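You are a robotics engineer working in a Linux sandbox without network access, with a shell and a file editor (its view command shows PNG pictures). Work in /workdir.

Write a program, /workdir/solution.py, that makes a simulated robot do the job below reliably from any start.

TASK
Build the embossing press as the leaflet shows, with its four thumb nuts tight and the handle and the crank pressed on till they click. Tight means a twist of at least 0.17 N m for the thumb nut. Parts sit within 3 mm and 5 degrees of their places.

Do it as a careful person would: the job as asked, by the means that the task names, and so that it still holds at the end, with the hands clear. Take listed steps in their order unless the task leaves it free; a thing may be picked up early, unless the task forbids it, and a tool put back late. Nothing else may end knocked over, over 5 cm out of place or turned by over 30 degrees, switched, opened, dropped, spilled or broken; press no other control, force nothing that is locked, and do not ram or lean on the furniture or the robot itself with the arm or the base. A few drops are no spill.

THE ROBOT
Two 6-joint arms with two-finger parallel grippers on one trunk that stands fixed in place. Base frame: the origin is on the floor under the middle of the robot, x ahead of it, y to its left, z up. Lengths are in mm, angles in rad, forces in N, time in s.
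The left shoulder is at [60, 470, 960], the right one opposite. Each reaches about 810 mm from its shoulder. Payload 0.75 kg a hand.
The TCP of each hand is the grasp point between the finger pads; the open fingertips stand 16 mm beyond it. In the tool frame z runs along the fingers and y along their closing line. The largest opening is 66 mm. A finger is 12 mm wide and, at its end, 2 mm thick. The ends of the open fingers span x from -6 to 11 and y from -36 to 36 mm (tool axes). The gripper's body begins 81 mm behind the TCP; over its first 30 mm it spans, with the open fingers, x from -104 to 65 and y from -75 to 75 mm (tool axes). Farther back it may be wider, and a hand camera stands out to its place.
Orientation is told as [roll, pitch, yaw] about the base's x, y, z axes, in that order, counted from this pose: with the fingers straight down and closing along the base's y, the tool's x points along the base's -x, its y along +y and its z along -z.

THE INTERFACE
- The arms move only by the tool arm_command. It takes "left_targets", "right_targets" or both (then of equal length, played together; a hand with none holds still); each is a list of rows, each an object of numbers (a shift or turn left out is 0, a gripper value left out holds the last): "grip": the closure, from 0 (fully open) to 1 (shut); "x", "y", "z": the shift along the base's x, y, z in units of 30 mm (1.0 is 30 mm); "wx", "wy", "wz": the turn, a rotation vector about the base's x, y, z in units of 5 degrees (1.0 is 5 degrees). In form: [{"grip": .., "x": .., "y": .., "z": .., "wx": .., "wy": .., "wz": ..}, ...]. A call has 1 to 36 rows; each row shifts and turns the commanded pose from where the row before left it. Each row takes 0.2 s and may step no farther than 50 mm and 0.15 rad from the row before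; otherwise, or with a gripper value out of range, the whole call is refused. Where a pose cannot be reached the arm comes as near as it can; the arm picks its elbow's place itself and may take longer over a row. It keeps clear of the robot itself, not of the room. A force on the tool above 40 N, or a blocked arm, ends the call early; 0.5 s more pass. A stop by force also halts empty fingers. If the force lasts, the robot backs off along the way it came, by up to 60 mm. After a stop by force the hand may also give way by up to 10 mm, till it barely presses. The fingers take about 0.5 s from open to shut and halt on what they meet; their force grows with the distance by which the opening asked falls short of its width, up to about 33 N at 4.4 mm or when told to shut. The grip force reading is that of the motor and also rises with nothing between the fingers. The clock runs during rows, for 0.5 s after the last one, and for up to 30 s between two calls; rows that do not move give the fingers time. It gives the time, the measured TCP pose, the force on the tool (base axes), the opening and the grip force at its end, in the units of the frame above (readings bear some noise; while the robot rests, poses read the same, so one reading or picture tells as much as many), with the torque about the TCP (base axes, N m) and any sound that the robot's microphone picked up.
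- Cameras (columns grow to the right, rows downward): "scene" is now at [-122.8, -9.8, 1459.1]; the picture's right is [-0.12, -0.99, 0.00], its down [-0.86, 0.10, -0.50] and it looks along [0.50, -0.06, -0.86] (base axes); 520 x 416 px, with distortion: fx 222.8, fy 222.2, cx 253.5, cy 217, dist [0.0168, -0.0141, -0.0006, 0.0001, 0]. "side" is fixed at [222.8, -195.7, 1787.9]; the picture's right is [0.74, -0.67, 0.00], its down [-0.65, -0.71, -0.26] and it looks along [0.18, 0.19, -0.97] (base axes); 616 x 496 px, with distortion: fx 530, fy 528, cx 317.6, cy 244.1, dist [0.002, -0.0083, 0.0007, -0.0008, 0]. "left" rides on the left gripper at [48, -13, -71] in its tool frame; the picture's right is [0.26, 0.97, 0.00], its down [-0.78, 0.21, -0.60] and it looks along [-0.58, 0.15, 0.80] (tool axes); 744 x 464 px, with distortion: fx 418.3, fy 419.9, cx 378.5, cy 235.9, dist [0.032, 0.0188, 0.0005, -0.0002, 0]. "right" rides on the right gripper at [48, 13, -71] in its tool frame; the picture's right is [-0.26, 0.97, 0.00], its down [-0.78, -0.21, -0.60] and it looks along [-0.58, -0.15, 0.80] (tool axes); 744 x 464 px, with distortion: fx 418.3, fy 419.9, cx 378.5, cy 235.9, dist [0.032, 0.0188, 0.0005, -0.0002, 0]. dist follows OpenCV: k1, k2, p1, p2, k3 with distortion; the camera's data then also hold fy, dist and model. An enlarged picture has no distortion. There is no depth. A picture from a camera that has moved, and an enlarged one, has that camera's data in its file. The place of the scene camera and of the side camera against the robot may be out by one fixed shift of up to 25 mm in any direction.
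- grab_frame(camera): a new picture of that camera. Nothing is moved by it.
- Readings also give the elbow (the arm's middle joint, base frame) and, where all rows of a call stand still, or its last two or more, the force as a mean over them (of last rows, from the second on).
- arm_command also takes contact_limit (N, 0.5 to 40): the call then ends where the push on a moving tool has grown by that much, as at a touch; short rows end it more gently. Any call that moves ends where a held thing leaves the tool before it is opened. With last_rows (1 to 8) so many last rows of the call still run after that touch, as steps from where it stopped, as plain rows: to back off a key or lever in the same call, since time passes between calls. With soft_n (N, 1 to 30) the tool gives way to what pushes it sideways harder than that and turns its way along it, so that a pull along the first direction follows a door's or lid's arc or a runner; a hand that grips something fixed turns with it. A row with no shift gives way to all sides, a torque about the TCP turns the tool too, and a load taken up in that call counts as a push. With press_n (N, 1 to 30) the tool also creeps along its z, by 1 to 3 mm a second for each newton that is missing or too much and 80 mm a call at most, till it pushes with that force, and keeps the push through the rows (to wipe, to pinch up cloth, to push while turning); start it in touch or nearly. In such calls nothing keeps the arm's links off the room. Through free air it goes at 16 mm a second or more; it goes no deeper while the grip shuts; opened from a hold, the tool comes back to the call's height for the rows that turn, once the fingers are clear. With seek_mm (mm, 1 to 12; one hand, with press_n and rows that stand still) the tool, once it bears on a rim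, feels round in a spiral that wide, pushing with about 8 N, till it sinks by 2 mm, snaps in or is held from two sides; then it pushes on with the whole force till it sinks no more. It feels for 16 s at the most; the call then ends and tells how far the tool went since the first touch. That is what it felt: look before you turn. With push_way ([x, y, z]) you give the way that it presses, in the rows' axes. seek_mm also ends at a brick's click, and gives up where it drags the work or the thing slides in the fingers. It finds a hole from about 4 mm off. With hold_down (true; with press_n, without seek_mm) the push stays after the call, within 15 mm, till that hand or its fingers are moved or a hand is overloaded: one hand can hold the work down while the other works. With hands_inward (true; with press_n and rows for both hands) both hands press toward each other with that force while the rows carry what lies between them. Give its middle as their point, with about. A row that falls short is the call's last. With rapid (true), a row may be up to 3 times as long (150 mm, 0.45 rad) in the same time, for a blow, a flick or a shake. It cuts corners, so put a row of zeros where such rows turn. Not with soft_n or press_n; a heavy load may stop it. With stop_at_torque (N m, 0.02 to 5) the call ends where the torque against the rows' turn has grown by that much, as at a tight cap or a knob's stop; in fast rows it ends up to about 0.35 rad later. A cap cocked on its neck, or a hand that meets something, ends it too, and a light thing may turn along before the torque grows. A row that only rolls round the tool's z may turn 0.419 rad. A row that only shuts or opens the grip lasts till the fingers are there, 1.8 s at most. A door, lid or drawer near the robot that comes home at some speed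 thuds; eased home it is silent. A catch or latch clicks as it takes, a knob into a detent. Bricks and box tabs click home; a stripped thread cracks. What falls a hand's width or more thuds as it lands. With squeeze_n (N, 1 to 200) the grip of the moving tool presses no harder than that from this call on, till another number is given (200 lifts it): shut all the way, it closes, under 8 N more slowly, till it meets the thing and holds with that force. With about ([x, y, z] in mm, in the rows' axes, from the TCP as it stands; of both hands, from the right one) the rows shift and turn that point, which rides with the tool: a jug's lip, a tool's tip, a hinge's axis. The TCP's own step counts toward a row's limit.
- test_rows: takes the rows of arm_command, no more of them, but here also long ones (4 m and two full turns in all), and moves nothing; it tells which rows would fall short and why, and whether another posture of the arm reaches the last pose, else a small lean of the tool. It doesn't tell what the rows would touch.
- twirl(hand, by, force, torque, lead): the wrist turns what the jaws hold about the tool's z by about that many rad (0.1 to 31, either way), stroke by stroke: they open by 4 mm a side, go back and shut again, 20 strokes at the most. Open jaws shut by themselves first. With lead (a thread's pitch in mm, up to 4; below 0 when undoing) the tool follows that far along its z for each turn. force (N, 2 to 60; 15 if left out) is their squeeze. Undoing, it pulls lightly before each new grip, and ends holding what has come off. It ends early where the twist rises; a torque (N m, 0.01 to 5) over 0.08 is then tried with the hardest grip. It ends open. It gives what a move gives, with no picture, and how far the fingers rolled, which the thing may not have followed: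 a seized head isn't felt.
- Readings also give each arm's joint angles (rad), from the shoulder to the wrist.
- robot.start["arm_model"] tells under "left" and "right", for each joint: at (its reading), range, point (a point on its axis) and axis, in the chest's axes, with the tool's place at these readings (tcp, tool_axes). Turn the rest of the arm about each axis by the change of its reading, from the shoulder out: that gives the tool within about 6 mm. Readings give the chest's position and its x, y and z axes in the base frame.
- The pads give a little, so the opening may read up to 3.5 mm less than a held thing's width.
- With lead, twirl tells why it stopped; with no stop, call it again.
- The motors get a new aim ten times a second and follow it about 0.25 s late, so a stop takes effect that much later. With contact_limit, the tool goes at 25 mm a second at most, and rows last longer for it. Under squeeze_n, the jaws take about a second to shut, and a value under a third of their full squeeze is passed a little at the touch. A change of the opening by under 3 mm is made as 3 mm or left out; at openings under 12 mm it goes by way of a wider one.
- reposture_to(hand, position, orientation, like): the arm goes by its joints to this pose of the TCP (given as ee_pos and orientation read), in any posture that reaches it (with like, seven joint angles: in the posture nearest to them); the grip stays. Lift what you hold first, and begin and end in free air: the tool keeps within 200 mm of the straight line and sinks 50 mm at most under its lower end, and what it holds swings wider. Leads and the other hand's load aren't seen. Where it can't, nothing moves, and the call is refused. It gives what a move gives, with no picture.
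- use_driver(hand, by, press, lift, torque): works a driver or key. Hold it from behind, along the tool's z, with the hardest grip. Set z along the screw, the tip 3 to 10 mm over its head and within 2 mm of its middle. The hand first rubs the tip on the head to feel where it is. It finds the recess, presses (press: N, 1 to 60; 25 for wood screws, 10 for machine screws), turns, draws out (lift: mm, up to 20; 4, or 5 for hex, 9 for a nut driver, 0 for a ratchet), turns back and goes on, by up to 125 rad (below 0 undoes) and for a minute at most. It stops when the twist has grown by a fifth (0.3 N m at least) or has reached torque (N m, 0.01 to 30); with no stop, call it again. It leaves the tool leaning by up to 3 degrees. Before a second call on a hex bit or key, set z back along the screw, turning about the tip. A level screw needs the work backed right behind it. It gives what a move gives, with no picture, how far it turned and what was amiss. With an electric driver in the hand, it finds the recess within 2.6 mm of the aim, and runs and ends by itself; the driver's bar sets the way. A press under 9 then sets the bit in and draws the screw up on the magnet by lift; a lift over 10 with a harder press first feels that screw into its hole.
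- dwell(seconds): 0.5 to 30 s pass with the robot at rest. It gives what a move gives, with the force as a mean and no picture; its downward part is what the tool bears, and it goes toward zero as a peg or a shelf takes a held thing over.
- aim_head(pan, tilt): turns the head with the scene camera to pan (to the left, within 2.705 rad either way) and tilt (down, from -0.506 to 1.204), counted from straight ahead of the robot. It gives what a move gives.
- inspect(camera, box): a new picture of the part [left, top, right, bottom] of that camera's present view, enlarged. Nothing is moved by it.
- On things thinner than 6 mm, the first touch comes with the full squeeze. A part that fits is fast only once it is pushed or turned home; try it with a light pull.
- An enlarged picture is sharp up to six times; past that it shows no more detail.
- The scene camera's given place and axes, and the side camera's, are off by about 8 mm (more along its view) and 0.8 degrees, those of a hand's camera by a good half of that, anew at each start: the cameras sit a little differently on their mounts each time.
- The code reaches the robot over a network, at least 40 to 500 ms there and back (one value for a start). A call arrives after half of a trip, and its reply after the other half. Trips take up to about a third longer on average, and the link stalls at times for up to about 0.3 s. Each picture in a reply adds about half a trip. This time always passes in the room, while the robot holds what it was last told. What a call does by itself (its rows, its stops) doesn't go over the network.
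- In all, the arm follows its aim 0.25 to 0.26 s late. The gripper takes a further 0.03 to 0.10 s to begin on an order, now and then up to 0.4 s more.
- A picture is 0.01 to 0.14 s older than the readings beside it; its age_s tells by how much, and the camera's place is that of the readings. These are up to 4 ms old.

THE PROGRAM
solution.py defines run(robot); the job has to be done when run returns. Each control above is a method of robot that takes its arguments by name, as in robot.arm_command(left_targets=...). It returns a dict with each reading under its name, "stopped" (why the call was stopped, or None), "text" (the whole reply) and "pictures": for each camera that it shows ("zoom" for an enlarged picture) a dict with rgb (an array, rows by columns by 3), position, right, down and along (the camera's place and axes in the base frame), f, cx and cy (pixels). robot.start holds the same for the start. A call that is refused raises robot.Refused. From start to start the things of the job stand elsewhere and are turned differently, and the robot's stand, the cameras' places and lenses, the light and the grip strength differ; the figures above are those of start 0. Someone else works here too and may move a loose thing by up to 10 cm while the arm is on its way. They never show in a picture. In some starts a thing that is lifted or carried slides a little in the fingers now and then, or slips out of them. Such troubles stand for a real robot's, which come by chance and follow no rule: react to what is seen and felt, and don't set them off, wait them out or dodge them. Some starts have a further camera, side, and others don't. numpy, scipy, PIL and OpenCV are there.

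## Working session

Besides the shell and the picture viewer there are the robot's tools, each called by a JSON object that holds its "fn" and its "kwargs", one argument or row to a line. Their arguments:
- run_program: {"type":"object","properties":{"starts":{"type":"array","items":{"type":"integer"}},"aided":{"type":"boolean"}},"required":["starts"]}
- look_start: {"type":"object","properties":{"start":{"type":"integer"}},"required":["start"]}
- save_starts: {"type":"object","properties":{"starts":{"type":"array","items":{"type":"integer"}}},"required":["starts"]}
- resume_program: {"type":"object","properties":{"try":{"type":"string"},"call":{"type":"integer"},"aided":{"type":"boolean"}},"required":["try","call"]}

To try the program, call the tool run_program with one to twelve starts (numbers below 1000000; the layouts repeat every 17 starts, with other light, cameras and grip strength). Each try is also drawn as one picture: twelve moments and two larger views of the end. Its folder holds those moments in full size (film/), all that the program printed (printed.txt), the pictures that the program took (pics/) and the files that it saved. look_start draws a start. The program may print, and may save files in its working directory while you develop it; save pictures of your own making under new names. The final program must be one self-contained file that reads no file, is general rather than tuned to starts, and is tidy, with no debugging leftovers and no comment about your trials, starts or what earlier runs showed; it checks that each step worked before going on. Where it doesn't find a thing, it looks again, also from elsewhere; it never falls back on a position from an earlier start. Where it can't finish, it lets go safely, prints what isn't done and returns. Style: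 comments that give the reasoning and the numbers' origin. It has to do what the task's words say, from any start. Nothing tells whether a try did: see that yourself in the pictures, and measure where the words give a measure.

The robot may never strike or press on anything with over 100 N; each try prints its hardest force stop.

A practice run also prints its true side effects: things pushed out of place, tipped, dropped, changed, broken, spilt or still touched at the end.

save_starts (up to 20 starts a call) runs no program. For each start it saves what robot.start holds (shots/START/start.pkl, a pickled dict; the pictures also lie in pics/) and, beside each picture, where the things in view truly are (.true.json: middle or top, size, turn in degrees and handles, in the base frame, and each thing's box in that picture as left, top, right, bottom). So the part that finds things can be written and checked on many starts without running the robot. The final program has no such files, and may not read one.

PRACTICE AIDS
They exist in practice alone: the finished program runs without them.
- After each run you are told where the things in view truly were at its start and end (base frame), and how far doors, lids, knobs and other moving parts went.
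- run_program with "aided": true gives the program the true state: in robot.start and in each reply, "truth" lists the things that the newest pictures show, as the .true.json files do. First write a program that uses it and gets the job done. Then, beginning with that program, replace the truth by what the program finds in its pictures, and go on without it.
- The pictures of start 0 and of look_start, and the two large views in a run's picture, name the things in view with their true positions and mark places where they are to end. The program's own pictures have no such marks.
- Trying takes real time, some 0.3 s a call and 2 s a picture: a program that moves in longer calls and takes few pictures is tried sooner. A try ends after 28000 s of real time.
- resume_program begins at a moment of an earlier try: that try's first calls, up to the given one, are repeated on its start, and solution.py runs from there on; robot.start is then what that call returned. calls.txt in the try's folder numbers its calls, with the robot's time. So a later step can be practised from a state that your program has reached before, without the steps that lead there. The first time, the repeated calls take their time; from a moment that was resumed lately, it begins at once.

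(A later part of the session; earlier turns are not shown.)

```bash
cd /workdir && ls && wc -l src/*.py && grep -n "doubtful" -n src/*.py
```

```text
dev
pics
runs
shots
solution.py
src
src_045
src_046
src_047
src_050
src_055
start0
v
   233 src/a_geom.py
   133 src/b_shapes.py
   341 src/c_vision.py
    72 src/d_chain.py
   116 src/e_belief.py
   230 src/f_arm.py
   124 src/g_sight.py
   147 src/h_survey.py
   337 src/i_plan.py
   399 src/j_hands.py
   146 src/k_base.py
   235 src/l_fit.py
   210 src/m_job.py
  2723 total
src/i_plan.py:297:        doubtful = []
src/i_plan.py:303:                                        for _, place, _ in doubtful) > (8 if self.heap else 3):
src/i_plan.py:310:                    doubtful.append((quality, part.middle, part.T))
src/i_plan.py:312:        if not doubtful:
src/i_plan.py:314:        T = max(doubtful, key=lambda find: find[0])[2]
```

```bash
cd /workdir && cat src/i_plan.py
```

```text
# ----------------------------------------------------------------------------------------------
# Moving about without touching anything, and finding places to look from.
# ----------------------------------------------------------------------------------------------

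# The robot's own deck, its shoulders with the upper arms over them, and the wall on the right.
ROOM = [box((-200, 185), (-700, 700), (500, 835), "black", pitch=60),
        *[rod(Z, (60, side * 470, 0), (750, 1200), 65, "black", pitch=20) for side in SIDES],
        box((-200, 1000), (-900, -625), (500, 1600), "white", pitch=60)]
# A hand as a few balls (middle and radius), which is enough to keep the two arms apart.
HAND_BALLS = np.array([(3, 0, -10, 38), (0, 0, -55, 60), (0, 45, -100, 50), (0, -45, -100, 50), (-70, 0, -110, 55),
                       (45, 0, -90, 45), (0, 0, -160, 55)], float)
NUDGED, SHOVED = spread(0.4, 0.02, 0.02, 0.25), spread(3, 0.05, 0.05, 2.5)     # of a thing that stands level
NOWHERE = -1e4 * Z      # where a missing part is kept, out of everything's way


def cloud(solids, every=1):
    """Balls (middle and radius) along the solids' edges and the rods' axes."""
    clouds = [solid.edges[::every, [0, 1, 2, 12]] for solid in solids]
    for solid, dots in zip(solids, clouds):
        if len(dots) and dots[-1, 3] > 3:       # so that they don't bulge out of a rod's ends
            dots[:, 3] = np.clip(depth_in([solid], dots[:, :3]), 0, dots[:, 3])
    return np.concatenate(clouds)


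def gap(solids, T, points):
    """The least distance (negative: overlap) between solids at pose T and a cloud, up to 25 mm."""
    local, least = apply(inv(T), points[:, :3]), 25.0
    for solid in solids:
        near = ((local > solid.corners.min(0) - 40) & (local < solid.corners.max(0) + 40)).all(1)
        if near.any():
            least = min(least, (-depth_in([solid], local[near]) - points[near, 3]).min())
    return least


class Obstacles:
    def __init__(self, solids):
        self.solids, self.points = solids, cloud(solids, 2)
        self.lows, self.highs = (np.array([end(s.corners, 0) for s in solids]) for end in (np.min, np.max))

    def clearance(self, movers, T):
        """How near the movers, given in the axes of T, come to these solids or the table."""
        points = cloud(movers, 2)
        points[:, :3] = apply(T, points[:, :3])
        low, high = points[:, :3].min(0) - 40, points[:, :3].max(0) + 40
        near = itertools.compress(self.solids, ((self.highs > low) & (self.lows < high)).all(1))
        return min(apply(T, corners_of(movers))[:, 2].min() - TABLE, gap(near, np.eye(4), points),
                   gap(movers, T, self.points[((self.points[:, :3] > low) & (self.points[:, :3] < high)).all(1)]))


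def balls(arm, q):
    T, joints, _ = arm.chain.links(q + arm.zeros)
    limbs = np.r_[np.linspace(joints[1], joints[2], 5), np.linspace(joints[2], joints[4], 7)]
    return np.r_[np.c_[apply(T, HAND_BALLS[:, :3]), HAND_BALLS[:, 3]], np.c_[limbs, np.full(len(limbs), 55)]]


def apart(first, second):
    return (norm(first[:, None, :3] - second[:, :3]) - first[:, None, 3] - second[:, 3]).min()


def backed(T, distance):
    return T @ pose(-Z * distance)


def lean_of(T):
    return np.arccos(np.clip(-T[..., 2, 2], -1, 1))


def inward(arm, T):
    return unit((arm.chain.shoulder - apply(T, arm.chain.wrist_in_tool)) * (1, 1, 0))


def within_reach(arm, T):
    """The pose, moved toward the shoulder or away from it as far as is needed to reach it."""
    poses = np.array([shifted(T, inward(arm, T) * d) for d in sorted(range(-100, 200, 10), key=abs)])
    return poses[np.argmax(arm.postures(poses)[1] > 0.02)]


def strain(q, room):
    """A cost for postures in which fine moves are poor: near an end, with the forearm rolled over or the wrist bent back."""
    cramped = 10 * np.maximum(0.3 - room, 0) + 40 * np.maximum(0.15 - room, 0)
    return np.where(room > 0.025, cramped + 2 * np.maximum(np.abs(q[..., 3]) - 1.6, 0) + 2 * (q[..., 4] < 0), np.inf)


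def sweep(arm, start, end):
    """Postures that go by the joints from one posture to another, at some 170 mm a second."""
    far = norm(arm.chain.pose(end)[:3, 3] - arm.chain.pose(start)[:3, 3])
    return list(np.linspace(start, end, int(max(far / 35, np.abs(end - start).max() / 0.13)) + 2))


class Mover(Survey):
    def __init__(self, robot):
        super().__init__(robot)
        self.vouched = None     # the part that has just been found again
        self.chance = np.random.default_rng(0)

    def obstacles(self, *but):
        return Obstacles([s for part in self.parts if part not in (self.table, *but) for s in part.body] + ROOM)

    def route(self, arm, goal, opening):
        """The clearest way to the goal, and by how many mm it lacks room: direct if that is free,
        else rising first and coming down at the end, else also drawing in toward the shoulder."""
        movers = fingers(opening) + PALM + (placed(arm.held.solids, arm.held.local) if arm.held else [])
        obstacles, others = self.obstacles(arm.held), balls(arm.other, arm.other.q)

        def room(q):
            return min(obstacles.clearance(movers, arm.pose_at(q)), apart(balls(arm, q), others))

        last = arm.postures(goal)[0]
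        ends = [(arm.T[:3, 3], room(arm.q) - 1.5), (goal[:3, 3], room(last) - 1.5)]
        low, high = sorted((arm.T[2, 3], goal[2, 3]))
        best = (np.inf, None)

        def way_out(q, height, pull):
            T, path = arm.pose_at(q), [q]
            over = within_reach(arm, shifted(T, Z * (height - T[2, 3]))) if T[2, 3] < height else T
            inner = within_reach(arm, shifted(over, pull * inward(arm, over)))
            for start, end in ((T, over), (over, inner)):       # through a straight wrist, only the joints' way leads
                if norm(start[:3, 3] - end[:3, 3]) > 1 and arm.reaches(end, 0):
                    path += arm.line(path[-1], end, pitch=22) or sweep(arm, path[-1], arm.postures(end)[0])
            return path

        for pull, height in itertools.product((0, 120, 240), (low, high + 25, high + 70, high + 120, high + 190)):
            up, down = way_out(arm.q, height, pull), way_out(last, height, pull)
            path, lack = up[1:-1] + sweep(arm, up[-1], down[-1]) + down[::-1], 0
            # A moving arm trails and cuts corners, so it wants 18 mm of room except near the two ends.
            for q in path:
                place = arm.pose_at(q)[:3, 3]
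                lack = max(lack, min(18, *(slack + 0.15 * norm(place - end) for end, slack in ends)) - room(q))
                if lack >= best[0]:
                    break
            else:
                best = (lack, path)
            if lack == 0:
                break
        return best

    def travel(self, arm, goal, opening=None):
        """Bring the tool to a pose through free air; the other arm makes way if need be."""
        if not arm.reaches(goal, 0.0):
            raise NoWay(f"the {arm.name} arm doesn't reach")
        other, widest = arm.other, max(arm.opening, opening or 0)
        if apart(balls(arm, arm.postures(goal)[0]), balls(other, other.q)) < 15:
            self.park(other)
        lack, path = self.route(arm, goal, widest)
        if lack > 6 and not other.busy and self.base is not None:
            arm.busy, was_busy = True, arm.busy
            with suppress(NoWay):
                self.park(other)
            arm.busy = was_busy
            lack, path = self.route(arm, goal, widest)
        if lack > 13:
            raise NoWay(f"the {arm.name} arm has no free way")
        arm.follow(path, opening)
        if not arm.aligned:
            arm.align()

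    def park(self, arm):
        """Beside the head camera's view of the table, and high above all that is on it."""
        goal = pose((315, arm.side * 400, 1080), DOWN)
        if arm.busy:
            raise NoWay("the arms are in each other's way")
        if arm.miss(goal) > 20:
            self.travel(arm, goal)

    def eye_poses(self, arm, point):
        """Tool poses all round from which the hand's camera looks at the point between its open fingers."""
        rolls = np.array([turn(Z * roll * DEG) @ turn(-X * 0.15) @ inv(arm.camera.local) for roll in range(0, 360, 15)])
        for distance, elevation, azimuth in itertools.product((260, 320, 400), (22, 34, 48), range(0, 360, 15)):
            along = rot(Z * azimuth * DEG) @ rot(Y * elevation * DEG) @ X
            right = unit(np.cross(along, Z))
            poses = pose(point - distance * along, np.c_[right, np.cross(along, right), along]) @ rolls
            costs = strain(*arm.postures(poses)) + 2 * lean_of(poses)
            if costs.min() < 2.6:
                yield poses[costs.argmin()]

    def watch(self, arm, point, things, facing, shun, anew):
        """Put the hand's camera where it sees most of the things, along the facing direction and across the
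        other hand's line of sight (anew: also across its own), and clear of the other arm's coming postures."""
        other, camera = arm.other, arm.camera
        obstacles, hand = self.obstacles(), fingers(WIDEST) + PALM
        others = np.concatenate([balls(other, q) for q in (other.q, *shun)])
        scored = []
        for T in self.eye_poses(arm, point):
            q = arm.postures(T)[0]
            if T[2, 3] < TABLE + 60 or apart(balls(arm, q), others) < 30 or obstacles.clearance(hand, T) < 20:
                continue
            lens = Pinhole(T @ camera.local, camera.f, camera.centre, camera.size)
            sight = unit(point - lens.eye)
            score = (0.6 * abs(sight @ facing) - 0.5 * abs(sight @ unit(point - other.camera.T[:3, 3])) + 0.4 * sight[2]
                     - 3 * anew * (sight @ unit(point - camera.T[:3, 3])) ** 2
                     - 0.04 * np.abs(q - arm.q).max() - norm(point - lens.eye) / 600)
            scored.append((score, T, lens))
        working = other.pose_at(shun[0])
        blinds = placed(fingers(other.opening) + PALM, working)
        screens = [blinds + [s for part in self.parts if part is not thing and part.kind not in GROUND for s in part.body]
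                   for thing in things]
        things = [Thing(t.kind, working @ t.local) if t.holder is other else t for t in things]

        def worth(score, _, lens):
            shares = [len(Outline(lens, t.solids, t.T, near_sight(lens, s, t.corners), 10 ** 6).points) / len(cloud(t.solids))
                      for t, s in zip(things, screens)]
            return score + 2.5 * np.mean(np.sqrt(shares))

        for _, goal, _ in sorted(sorted(scored, key=lambda s: -s[0])[:30], key=lambda s: -worth(*s)):
            with suppress(NoWay):
                return self.travel(arm, goal, WIDEST)
        raise NoWay(f"the {arm.name} hand finds no place to look from")

    def look_down(self, arm, point, distance, roll=0.0, lean=0.0):
        """Put the hand's camera over the point, the hand leaning no more than its reach asks."""
        outward = point - arm.chain.shoulder
        obstacles = self.obstacles()
        for angle in np.arange(lean, 1.2, 0.1):
            T = pose(axes=rot(Z * np.arctan2(outward[1], outward[0])) @ rot(-Y * angle) @ DOWN @ rot(Z * roll))
            T = shifted(T, point - apply(T @ arm.camera.local, distance * unit((0, -0.15, 1))))
            if arm.reaches(T, 0.15) and obstacles.clearance(fingers(WIDEST) + PALM, T) > 20:
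                return self.travel(arm, T, WIDEST)
        raise NoWay(f"the {arm.name} hand finds no place to look from")

    def tiles(self):
        """The workplace in three overlapping pictures of about 1 mm a pixel."""
        return [self.head.look(np.array([(500, y + side * 285, TABLE) for side in SIDES])) for y in (270, -50, -370)]

    def place_camera(self, arm):
        """A right fit to the open fingers also fits them nearly shut; if it doesn't, another backdrop is tried."""
        for yaw, pitch in itertools.product((0, 0.4, -0.4), (1.1, 1.4)):
            self.travel(arm, pose((520, arm.side * 330, 1180), rot(yaw * Z) @ rot(-pitch * Y) @ DOWN))
            before = self.belief.state()
            for opening in (WIDEST, 20):
                arm.grip(opening)
                view = arm.camera.look()
                misfit = self.see_fingers(arm, view)
            if misfit < 3:
                arm.camera.gains = white_balance(view.rgb)
                return
            self.belief.restore(before)
        raise Trouble(f"the {arm.name} hand's camera doesn't show its fingers")

    def survey(self):
        """Calibrate the hands' cameras, and find everything with the head's."""
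        for arm in self.arms:
            arm.align()
            self.place_camera(arm)
            arm.grip(WIDEST)
            self.park(arm)
        self.robot.aim_head(pan=0.0, tilt=0.9)
        picture = self.robot.grab_frame(camera="scene")["pictures"]["scene"]
        self.head = self.belief.add(Camera(self.robot, "scene", picture, camera_pose(picture)), spread(14, 16, 0.6, 0.6))
        self.head.gains = white_balance(picture["rgb"])
        tiles, wide = self.tiles(), self.head.look(np.r_[WORKPLACE, WORKPLACE[2:] + Z * 300])
        for views in (tiles[1:2], tiles, [wide]):
            self.take_stock(views, {"base": 1})
        if not self.parts:
            raise Trouble("the base isn't in sight")
        self.base = self.parts[0]
        self.furniture(tiles, wide)
        for views, rests in ((tiles[::2], 1), (tiles, 5)):
            self.take_stock(views, KIT, rests)
        for kind, count in KIT.items():     # what is hidden now is looked for when its turn comes
            for _ in range(count - len(self.of_kind(kind))):
                self.new_part(kind, shifted(self.trays[0].T, NOWHERE)).lost = True

    def calibrate(self):
        """Views of the base from several postures tell the joints' zero errors."""
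        self.find_lost("base")
        for arm in self.arms:
            for roll, lean in ((0, 0), (1.2, 0.3), (-1.2, 0)):
                self.look_down(arm, apply(self.base.T, Z * 30), 290, roll, lean)
                self.check_base(arm)
            self.park(arm)

    def check_base(self, arm, *moves):
        if not self.see([arm.camera.look()], self.base, *moves):
            self.lose(self.base)

    def lose(self, part):
        part.lost = True
        raise Trouble(f"the {part.kind} isn't where it should be")

    def refind(self, part):
        """Look for a part that may not be where it was thought to be."""
        for arm in self.arms:
            self.park(arm)
        if part.misses > 1 or not (part.middle[2] > TABLE and self.glance(self.head, part, NUDGED)):
            self.hunt(part, np.r_[part.middle[:2], TABLE + 20])
        part.lost, self.vouched = False, part

    def hunt(self, part, was):
        """Search for the part on the table and trays, then on top of the other things. One view can
        mislead, so a find counts only if another bears it out; failing that, the best is tried."""
        def forget():
            self.belief.put(part, pose(was + NOWHERE), np.eye(6))

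        forget()
        doubtful = []
        for self.heap in (None, self.obstacles(*self.of_kind("leaflet")))[:1 + (part is not self.base)]:
            for views in self.searching_views(was):
                for _ in range(3):
                    found = self.best_found(views, part.kind, 1, 5, part)
                    if not found or sum(norm(apply(found[0][1], middle_of(part.solids)) - place) < 25
                                        for _, place, _ in doubtful) > (8 if self.heap else 3):
                        break
                    self.adopt(part, *found[0])
                    views = self.from_above(part.middle, 280)
                    quality = max((self.fit(view, part).quality for view in views), default=0)
                    if quality > CONVINCING.get(part.kind, 0.73) + 0.03 and self.see(views, part):
                        return
                    doubtful.append((quality, part.middle, part.T))
                    forget()
        if not doubtful:
            raise Trouble(f"the {part.kind} is nowhere to be seen")
        T = max(doubtful, key=lambda find: find[0])[2]
        self.belief.put(part, T, self.leeway(part.solids, T, 5, 5))

    def from_above(self, point, distance=360):
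        arm = min(self.arms, key=lambda a: norm(a.chain.shoulder - point) + 1000 * (a.held is not None))
        with suppress(Trouble):
            self.look_down(arm, point, distance, self.chance.uniform(-1, 1), self.chance.uniform(0, 0.5))
            return [arm.camera.look()]
        return []

    def searching_views(self, place):
        """Round the place, all over the table, then with the hands' cameras behind the press and the trays' tall parts."""
        for look in (lambda: [self.head.look(place[None], 130)], self.tiles):
            for arm in self.arms:
                self.park(arm)
            yield look()
        behind = [apply(tray_.T, (70, side * 70, 20)) for tray_ in self.trays for side in SIDES]
        for point in (place, np.r_[self.base.T[:2, 3] + (110, 0), TABLE], *behind):
            yield self.from_above(point)

    def find_lost(self, kind):
        for part in self.parts:
            if part.lost and part.kind in ("base", kind):
                self.refind(part)
```

```bash
cd /workdir && cat src/j_hands.py
```

```text
# ----------------------------------------------------------------------------------------------
# Ways to hold each part, and plans that bring it from where it lies to where it belongs. Where no
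# grasp suits both ends, the part is set down on the way and taken anew, by either arm.
# ----------------------------------------------------------------------------------------------

PAD = np.array([3.65, 0, 12])       # the middle of where the fingertips touch, in the tool's axes
STEEPEST = 70 * DEG                 # at more lean the hand's body comes too near the table
ALL_ROUND, FROM_ABOVE = np.arange(-180, 180, 7.5), np.arange(-60, 61, 7.5)
# What a part may do in the fingers: creep, slide a little, or swing round.
SLIPS = spread(0.2, 0.2, 0.3, 0.3), spread(2, 3, 3, 3), spread(4, 6, 10, 6)


class Grasp:
    """The tool's pose in a part's axes: its pads at a point, closing along y when yaw is 0,
    leaning about the closing line, and tipped across it (degrees)."""

    def __init__(self, point, width, yaw=0.0, lean=0.0, tip=0.0, cost=0.0, pad=PAD):
        axes = rot(Z * yaw * DEG) @ DOWN @ rot(X * tip * DEG) @ rot(Y * lean * DEG)
        self.T, self.width, self.cost = pose(point, axes) @ pose(-pad), width, cost


def pinches(axis, width, points, cost=0.0, tips=(0, -5, 5, -10, 10), leans=ALL_ROUND):
    """Grasps on two flat faces across an axis. The fingers' faces slant by 5.6 degrees, so a small tip is harmless."""
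    return [Grasp(point, width, 90 * (axis is X) + half, lean, (90 + half) * (axis is Z) + tip, cost + (tip / 6) ** 2)
            for point in points for half in (0, 180) for tip in tips for lean in leans]


def round_pinches(width, points, depth, tips, leans=FROM_ABOVE, cost=0.0):
    """Grasps on a rod along x, with the pads that far past its axis."""
    return [Grasp(point, width, half, lean, tip, cost, PAD - Z * depth)
            for point in points for half in (0, 180) for tip in tips for lean in leans]


def roller_grasps(width):
    return (round_pinches(width, [ORIGIN], 4, range(-30, 31, 10))
            + round_pinches(width, [ORIGIN], 1, range(-50, 51, 5), FROM_ABOVE[4:-4], 1))


def plate_grasps(side):
    """An upright finger would meet the brass roller, so the hand is tipped away from it, just so
    far that it shuts along the diagonal of the plate's section: that gives the plate no twist."""
    return [Grasp((0, 0, 36), 44.7, half, lean, 13 * side, pad=PAD - 2 * Z) for half in (0, 180) for lean in FROM_ABOVE[3:-3]]


GRASPS = {
    "frame": pinches(X, 16, [(0, b * STUD_Y, 55) for b in SIDES]) + pinches(Y, 22.8, [(0, b * 24.6, 60) for b in SIDES], 1),
    "block": pinches(X, 23.2, [(0, 0, 14)]) + pinches(X, 23.2, [(0, 0, 16.5)], 0.5) + pinches(Y, 34, [(0, 0, 14)], 6, [0]),
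    "pad": pinches(X, 23.2, [(0, 0, 9)], leans=FROM_ABOVE) + pinches(X, 23.2, [(0, 0, 6)], 1)
           + pinches(Y, 34, [(a * 9, 0, 6) for a in SIDES], 6, [0]),
    "steel roller": roller_grasps(27),
    "brass roller": roller_grasps(26.4),
    "guard": pinches(Y, 41, [(0, 0, 62), (0, 0, 68)]) + pinches(X, 17, [(0, b * 18, 70) for b in SIDES], 3, [0]),
    "feed plate": plate_grasps(1) + plate_grasps(-1) + pinches(Y, 44, [(0, 0, 35)], leans=FROM_ABOVE)
                  + pinches(Y, 44, [(x, 0, 36) for x in (0, -20, 20)], 2, [0])
                  + pinches(Y, 14, [(a * FEED_X, 0, 14) for a in SIDES], 4)
                  + pinches(Z, 10, [(a * 18, b * 14, 36) for a, b in PAIRS], 2),
    "bridge": pinches(Y, 44, [(0, 0, 3)], leans=FROM_ABOVE) + pinches(Y, 44, [(0, 0, 5)], 0.3, leans=FROM_ABOVE),
    "nut": [Grasp((0, 0, 6.5 + abs(lean) / 20), 23.6, yaw, lean) for yaw in range(0, 360, 15) for lean in FROM_ABOVE]
           + [Grasp((0, 0, 9), 23.6, yaw, lean, cost=2) for yaw in range(0, 360, 30) for lean in ALL_ROUND],
    "handle": pinches(Y, 14, [(0, 0, 26)], leans=FROM_ABOVE)
              + pinches(Z, 9.7, [(x, 2 * b, 26) for x in (0, -8, 8, -15, 15) for b in SIDES], tips=(0, -7, 7))
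              + pinches(Z, 37.5, [(a * 30, b, 12.25) for a, b in PAIRS], 4, [0])
              + pinches(X, 15.6, [(a * 30, b, z) for a, b in PAIRS for z in (4, 6, 8)], tips=[0]),
    "crank": pinches(Y, 16, [(11, 0, 0)], leans=ALL_ROUND[12:-11])
             + round_pinches(15.6, [(36, 0, -33)], -1, range(-180, 180, 10)),
}
# Which side may be up when a part is set down, if not just its top.
STANDS = {"frame": [Z, X, -X, Y, -Y], "block": [Z, Y, -Y, X, -Z], "pad": [Z, Y, X], "guard": [Z, X, -X],
          "handle": [Y, -Y], **{kind: RESTS[kind] for kind in ("nut", "crank", "feed plate")}}
FINGER_CORNERS, PALM_CORNERS = corners_of(fingers(0)), corners_of(PALM)


@functools.cache
def grasps_for(kind):
    """Those grasps in which the hand meets the part with its pads alone."""
    part = cloud(SHAPES[kind], 2)
    return [grasp for grasp in GRASPS[kind] if gap(fingers(grasp.width + 4) + PALM, grasp.T, part) > 0]


class Halt:
    """A pose at which a part is taken or let go, and the shift by which it leaves or comes."""

    def __init__(self, T, away=30 * Z, spare=9.0, toll=0.0, floor=TABLE, swing=0):
        self.T, self.poses, self.floor, self.swing = T, np.array([T, shifted(T, away)]), floor, swing
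        self.spare, self.toll = spare + 0.5 * abs(swing), toll     # how far the fingers must be able to open, and a cost
        self.known_for = self.over_floor = self.costs = None       # what the grasps cost here, once worked out

    def askew(self, grips):
        """The fingers may come askew by the swing (degrees), and turn the part by shutting."""
        R = rot(self.T[2, :3] * self.swing * DEG)
        pads, turned = grips[..., :3, :3] @ PAD + grips[..., :3, 3], pose(axes=R) @ grips
        turned[..., :3, 3] += pads - pads @ R.T
        return turned

    def tool(self, grasp):
        return self.T @ self.askew(grasp.T)

    def floor_room(self, grips, widths):
        up = self.T[2] @ grips
        tips = (up[:, :3] @ FINGER_CORNERS.T).min(1) - np.abs(up[:, 1]) * (widths + self.spare) / 2
        return up[:, 3] - self.floor + np.minimum(tips, (up[:, :3] @ PALM_CORNERS.T).min(1) - 8)


def cramp(room):
    """The cost of having only so much room; the soft arm puts up with a little overlap."""
    return np.where(room > -2.5, 2 * np.maximum(1.5 - room, 0), np.inf)


def cheapest(costs, tolls, goals, legs):
    """The cheapest way from halt 0 to one of the halts 1 to goals, given what each hold costs at
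    each halt: its cost, and for each leg the first halt, the hold and the last halt."""
    spent = np.array([0] + [np.inf] * (len(costs) - 1), costs.dtype)
    ways, best = [[]] * len(costs), (np.inf, [])
    for _ in range(legs):
        reached = np.r_[0, np.flatnonzero(spent + tolls.min() < best[0])]
        taken = spent[reached, None] + costs[reached]
        brought = taken.min(0) + costs
        holds, spent = brought.argmin(1), brought.min(1) + tolls
        sources = reached[taken[:, holds].argmin(0)]
        ways = [ways[source] + [(source, hold, halt)] for halt, (source, hold) in enumerate(zip(sources, holds))]
        best = min(best, *zip(spent[1:1 + goals], ways[1:]), key=lambda way: way[0])
        spent[:1 + goals] = np.inf
    return best


def hand_room(obstacles, T, opening):
    """The hand's clearance; its body is less well placed than its fingertips and wants 6 mm more."""
    return min(obstacles.clearance(fingers(opening), T), obstacles.clearance(PALM, T) - 6)


class Floor:
    """How far each place on the table is from its edges and from the given things, in cells of 2 mm."""

    def __init__(self, survey, things):
        cells = WORKPLACE[0] + 2 * np.mgrid[:310, :620, :1].T[0]
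        behind = cells[..., 0] > max(tray_.corners[:, 0].max() for tray_ in survey.trays)      # not the job's room
        free = (survey.on_table(cells) & ~behind).astype(np.uint8).copy()
        for thing in (thing for thing in things if not thing.lost):
            cv2.fillConvexPoly(free, cv2.convexHull(((thing.corners - WORKPLACE[0])[:, :2] / 2).astype(np.int32)), 0)
        self.distance = 2 * (cv2.distanceTransform(free, cv2.DIST_L2, 5) - cv2.distanceTransform(1 - free, cv2.DIST_L2, 5))

    def room(self, x, y):
        return self.distance[np.clip((y - WORKPLACE[0, 1]) / 2, 0, 619).astype(int),
                             np.clip((x - WORKPLACE[0, 0]) / 2, 0, 309).astype(int)]


class Hands(Mover):
    def __init__(self, robot):
        super().__init__(robot)
        self.setbacks = 0
        self.homes = {}     # where each part was first taken from, as it can always go back there

    def liking(self, grasps):
        """The grasps' own costs, shuffled a little after a setback so that another is tried."""
        return np.array([grasp.cost for grasp in grasps]) + self.chance.random(len(grasps)) * min(self.setbacks, 3)

    def holding_costs(self, poses, grips, extra):
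        """For each arm and each of the grips (tool poses), what it costs to hold a thing at all these poses."""
        leans = lean_of(poses[0] @ grips)
        usable = (leans < STEEPEST) & np.isfinite(extra)
        tools = poses[:, None] @ grips[usable]
        tools = np.r_[tools, backed(tools[:1], 55)]
        costs = np.full((2, len(grips)), np.inf)
        for row, arm in zip(costs, self.arms):
            q, room = arm.postures(tools)
            jumps = np.where(np.abs(q - q[0]).max((0, 2), initial=0) < 2.5, 0, np.inf)    # round the end of a joint's range
            row[usable] = strain(q, room).max(0) + jumps + 2 * leans[usable] + 2 * leans[usable] ** 2
        return costs + extra

    def spots(self, part, *shun):
        """A few free and level places to set the part down at, in all turns that fit there. The far
        part of the left tray and all of the right one bear holders, so they aren't used."""
        floor = Floor(self, [p for p in (*self.parts, *shun) if p not in (part, self.table, self.trays[0])])
        places = np.mgrid[280:660:15, -300:560:15, :1].reshape(3, -1).T
        stands = [resting(part.kind, up, ORIGIN, yaw * DEG) for up in STANDS.get(part.kind, [Z]) for yaw in range(0, 360, 20)]
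        outline = np.r_[corners_of(part.solids)[::2], cloud(part.solids, 8)[:, :3]]
        feet = [apply(T, outline) for T in stands]
        rooms = np.array([floor.room(places[:, :1] + foot[:, 0], places[:, 1:2] + foot[:, 1]).min(1) for foot in feet]).T
        far = np.max([norm((places - arm.chain.shoulder)[:, :2]) for arm in self.arms], axis=0)
        chosen, halts = {}, []
        for index in np.argsort(0.15 * far - np.minimum(rooms, 45).mean(1)):
            place = places[index]
            if len(chosen) == 10 or any(norm(place - other) < 60 for other in chosen.values()):
                continue
            for k in np.flatnonzero(rooms[index] > 15):
                level, plain = self.ground(place + 1.1 * feet[k])
                if plain and (level == TABLE or apply(inv(self.trays[0].T), place + feet[k])[:, 0].max() < 50):
                    chosen[index], toll = place, 0.06 * max(45 - rooms[index, k], 0)
                    halts.append(Halt(shifted(stands[k], place + Z * level), toll=toll, floor=level))
        return halts

    def plan(self, part, goals, spots=(), swing=0):
        """The cost of the best way to one of the goals, and its first leg: arm, grasp and where it ends.
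        Clearances are slow to work out, so only those of the way that looks best are, till it stays best."""
        grasps, halts = list(grasps_for(part.kind)), [Halt(part.T, swing=swing), *goals, *spots]
        checked = {(0, len(grasps))}
        if part.holder in self.arms:
            grasps.append(Grasp(ORIGIN, part.holder.opening + 1))
            grasps[-1].T = inv(part.local)
        grips, widths = np.array([grasp.T for grasp in grasps]), np.array([grasp.width for grasp in grasps])
        own = self.liking(grasps)
        for halt in halts:
            if halt.known_for != (len(grips), grips[-1].tobytes()):
                halt.known_for, halt.over_floor = (len(grips), grips[-1].tobytes()), cramp(halt.floor_room(grips, widths))
                halt.costs = self.holding_costs(halt.poses, halt.askew(grips), halt.over_floor)
        costs = np.array([halt.costs + own / 2 for halt in halts], np.float32)
        costs[0, :, widths + halts[0].spare > WIDEST] = np.inf
        for line in part.barred:
            costs[0, :, np.abs((part.T @ grips)[:, :3, 1] @ line) > 0.75] += 12
        if part.kind == "crank":        # held by its knob, it hides the shaft from the hand's camera
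            costs[1:1 + len(goals), :, (grips @ np.r_[PAD, 1])[:, 2] < -20] += 15
        if part.holder in self.arms:
            costs[0] = np.inf
            costs[0, self.arms.index(part.holder), -1] = 0
            costs[1:1 + len(goals), :, -1] += 2 * part.holder.slip + 6 * self.setbacks     # a fresh grasp may do better
        obstacles, tolls = [self.obstacles(), self.obstacles(part)], np.array([8 + halt.toll for halt in halts], np.float32)
        while len(checked) < 2500:
            total, legs = cheapest(costs.reshape(len(halts), -1), tolls, len(goals), 4 if spots else 1)
            fresh = {(halt, hold % len(grasps)) for first, hold, last in legs for halt in (first, last)} - checked
            if not legs:
                break
            if not fresh:
                side, index = divmod(legs[0][1], len(grasps))
                return total, self.arms[side], grasps[index], halts[legs[0][2]]
            if len(checked) > 20:       # in a tight place, the next best grasps there are checked in one go
                fresh |= {(halt, index) for halt, _ in fresh for index in np.argsort(costs[halt].min(0))[:12]} - checked
            for halt, index in fresh:
                grasp = grasps[index]
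                room = hand_room(obstacles[min(halt, 1)], halts[halt].tool(grasp), grasp.width + halts[halt].spare)
                cost = max(cramp(room) - min(halts[halt].over_floor[index], 8) - 2 * (halt > len(goals)), 0)
                # A finger that bears on the press keeps the part from going home.
                costs[halt, :, index] += cost + 15 * max(-0.7 - room, 0) * (0 < halt <= len(goals))
            checked |= fresh
        return np.inf, None, None, None

    def fetch(self, parts, goals):
        """Get the handiest of these parts into a grasp that suits one of the goals: gives the arm and that goal."""
        for _ in range(6):
            (cost, *leg), part = min(((self.plan(part, goals), part) for part in parts), key=lambda p: p[0][0])
            swing, spots = 0, self.spots(part) + self.homes.get(part, []) if cost > 20 else ()      # two easy legs cost 20
            for angle in (0, -15, 15, -30, 30, -45, 45):
                if cost > (45 if angle else 20):
                    other, *first = self.plan(part, goals, spots, angle)
                    if other + abs(angle) / 3 < cost:
                        cost, leg, swing = other + abs(angle) / 3, first, angle
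            if cost == np.inf or part.misses > 3:
                if part.holder in self.arms:
                    self.set_aside(part.holder)
                else:
                    self.shove(part)
                break
            arm, grasp, halt = leg
            if arm.held is not part:
                self.take(arm, part, grasp, swing)
            if halt in goals:
                return arm, halt
            self.put_down(arm, halt.T)
            parts = [part]
        raise Trouble(f"there is no way to take the {parts[0].kind}")

    def shoves(self, arm, part, others):
        """Ways to move a part with the shut fingertips, toward the arm and into the open: each with its cost, the
        fingers' force and the tool's first and last pose. They push it from behind or, if it is too flat to tip
        over, drag it by the middle of its nearest broad stretch."""
        outward, dots = unit((part.middle - arm.chain.shoulder) * (1, 1, 0)), cloud(part.body)
        leans = np.array([flat_pose(0, 0, 0, np.arctan2(outward[1], outward[0])) @ turn(-Y * lean * DEG) @ pose(axes=DOWN)
                          @ pose(-PAD) for lean in range(-20, 61, 2)])
        low, high = part.corners.min(0), part.corners.max(0)
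        core = np.mgrid[tuple(map(slice, low, high, [1.5] * 3))].reshape(3, -1).T
        depths = depth_in(part.body, core)
        broad = np.argmax(depths - 0.05 * core @ outward)
        for way, across in (rot(Z * angle * DEG).T[:2] for angle in range(0, 360, 15)):
            starts = [(core[broad] + (depths[broad] + 6) * Z, 80, 1.5 * way - 3 * Z)] * int(high[2] - low[2] < 26)
            for offset in range(-30, 31, 15):
                met = np.abs((dots[:, :3] - part.middle) @ across - offset) < dots[:, 3] + 4
                if met.sum() > 4:
                    behind = ((part.middle - dots[met, :3]) @ way + dots[met, 3]).max() + 14
                    start = np.r_[part.middle[:2], max(part.middle[2], low[2] + 8)] + offset * across - behind * way
                    starts.append((start, 55, ORIGIN))
            loss = 5 * way @ outward - 3 * others.clearance(part.solids, shifted(part.T, 40 * way + max(2, TABLE + 2 - low[2]) * Z))
            for start, length, force in starts:
                tools = np.array([pose(start), pose(start + length * way)])[:, None] @ leans
                costs = 0.3 * strain(*arm.postures(tools)).max(0) + 4 * lean_of(leans)
                yield costs.min() + loss + 2 * self.chance.random(), force, *tools[:, costs.argmin()]

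    def shove(self, part):
        """Move a part that no grasp suits; it has to be found anew after that."""
        arm = min(self.arms, key=lambda a: norm(a.chain.shoulder - part.middle))
        self.look_down(arm, part.middle, 200)
        part.misses += 1
        if not self.glance(arm.camera, part, NUDGED, spread(5, 3, 6, 8)) and part.misses <= 3:
            self.lose(part)
        everything, others = self.obstacles(), self.obstacles(part)
        for cost, force, start, goal in sorted(self.shoves(arm, part, others), key=lambda shove: shove[0]):
            over = pose(-2.5 * force * Z)
            if cost < np.inf and hand_room(everything, over @ start, 0) > 1 and all(
                    hand_room(others, T, 0) > 1 for T in np.linspace(start, goal, 5)):
                self.travel(arm, within_reach(arm, backed(over @ start, 45)), 0)
                arm.slide(backed(over @ start, 10), pitch=5)
                arm.settle(over @ start, 1.5)
                part.lost, part.misses, part.barred = True, 0, []
                arm.slide(start, pitch=2.5, free=False, push=force * Z)
                arm.slide(goal, pitch=4, free=False, push=force)
                return arm.slide(within_reach(arm, shifted(arm.T, 40 * Z)), pitch=6)

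    def standoff(self, arm, T):
        """A pose behind T at which the fingers can open wide, so that the camera sees what is between them."""
        obstacles = self.obstacles()
        poses = [backed(T, distance) for distance in (55, 75, 100, 40)]
        return max(poses, key=lambda P: min(hand_room(obstacles, P, WIDEST), 8)
                   + 100 * (arm.reaches(P) and arm.line(arm.postures(P)[0], T) is not None))

    def close_on(self, arm, part, grasp, swing=0):
        """Look at the part from nearby, go in round it, and shut the fingers."""
        planned = Halt(part.T, swing=swing).tool(grasp)
        self.travel(arm, self.standoff(arm, planned), WIDEST)
        part.misses += part is not self.base
        # A shiny part may show poorly from close by, so it is trusted when it has just been found again.
        vouched, self.vouched = part is self.vouched and (part.solids[0].colour != "black" or part.misses > 3), None
        if not self.glance(arm.camera, part, NUDGED, spread(5, 3, 6, 8)) and not vouched:
            self.lose(part)
        for other in self.parts:        # its neighbours are known less well, from the head's camera
            if other.kind in KIT and other is not part and not other.holder:
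                if gap(fingers(grasp.width + 14), Halt(part.T, swing=swing).tool(grasp), cloud(other.body)) < 6:
                    self.glance(arm.camera, other, NUDGED, spread(5, 1, 2, 8))
        halt, obstacles = Halt(part.T, swing=swing), self.obstacles()
        goal = halt.tool(grasp)
        spare = max(halt.spare + np.array([5, 2, -1]), key=lambda s: min(hand_room(obstacles, goal, grasp.width + s), 2))
        if hand_room(obstacles, goal, grasp.width + spare) < -3 or norm(goal[:3, 3] - planned[:3, 3]) > 25:
            raise Trouble(f"the {part.kind} lies otherwise than it seemed")
        arm.slide(backed(goal, max(norm(arm.T[:3, 3] - goal[:3, 3]) - 15, 25)), pitch=5, opening=grasp.width + spare)
        arm.slide(backed(goal, 2), pitch=5)
        arm.settle(goal, 0.9)
        is_short = arm.miss(goal) > 2.5
        arm.grip(0, FULL_SQUEEZE)
        if abs(arm.opening + 1 - grasp.width) > 3.5:        # the pads give by about 1 mm
            part.barred += [goal[:3, 1]] * int(is_short)
            self.belief.unsettle(part, SHOVED)
            part.lost = part.misses > 1
            raise Trouble(f"the fingers missed the {part.kind}")
        part.misses, part.barred = 0, []

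    def take(self, arm, part, grasp, swing):
        self.close_on(arm, part, grasp, swing)
        self.homes.setdefault(part, [Halt(part.T @ like, toll=2) for like in LIKE.get(part.kind, [np.eye(4)])])
        T = Halt(part.T, swing=swing).tool(grasp) @ inv(grasp.T)
        self.belief.put(part, T, spread(1.2 + abs(swing) / 10, 1, 2, 2), arm)
        arm.held, arm.grasp, arm.width = part, grasp, arm.opening
        self.lift(arm)
        self.glance(arm.camera, part, *SLIPS)

    def lift(self, arm, way=Z):
        """Draw the held part straight out till it is free to go to all sides."""
        part, obstacles = arm.held, self.obstacles(arm.held)
        around = [shifted(part.T, (a * 12, b * 12, 0)) for a, b in PAIRS]
        rise = next((h for h in range(25, 125, 10)
                     if all(obstacles.clearance(part.solids, shifted(T, way * h)) > 6 for T in around)), 125)
        arm.slide(within_reach(arm, shifted(arm.T, way * rise)), pitch=4, free=False)

    def let_go(self, arm):
        """Take the strain off, open a little, and draw the fingers back before they open wide."""
        arm.held = None
        arm.relax()
        arm.grip(arm.opening + 7)
        goal = within_reach(arm, self.standoff(arm, arm.T))
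        arm.slide(within_reach(arm, backed(arm.T, 20)), pitch=4, free=False)
        arm.slide(goal)
        arm.grip(WIDEST)

    def put_down(self, arm, T):
        part = arm.held
        self.travel(arm, within_reach(arm, shifted(T, Z * 25) @ inv(part.local)))
        self.glance(arm.camera, part, *SLIPS)
        arm.settle(shifted(T, Z * 8) @ inv(part.local), 2)
        arm.slide(shifted(T, -Z * 1.5) @ inv(part.local), pitch=2.5, free=False)
        self.belief.put(part, T, spread(2, 0.5, 0.5, 3))
        self.let_go(arm)
        if not self.glance(arm.camera, part, NUDGED, spread(6, 1, 3, 12)):
            self.lose(part)

    def set_aside(self, arm):
        """Lay down a part whose place in the fingers isn't known: lower it at a free spot till it bears."""
        part = arm.held
        reach = norm(part.corners - apply(arm.T, PAD)).max()
        lowest = np.array([flat_pose(*apply(spot.T, middle_of(part.solids))[:2], spot.floor + TIP + 2,
                                     yaw_of(spot.T @ inv(part.local) @ pose(axes=DOWN))) @ pose(axes=DOWN)
                           for spot in self.spots(part) + self.homes[part]])
        costs = sum(strain(*arm.postures(pose(Z * height) @ lowest)) for height in (0, reach))
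        goal = lowest[np.argmin(costs + 1e-3 * np.arange(len(costs)))]
        self.travel(arm, shifted(goal, Z * reach))
        for height in np.arange(0, reach, 6)[::-1]:
            arm.slide(shifted(goal, Z * height), pitch=3, free=False)
            if arm.T[2, 3] > goal[2, 3] + height + 5:
                break
        self.belief.put(part, part.T, SHOVED)
        part.lost = True
        self.let_go(arm)
```

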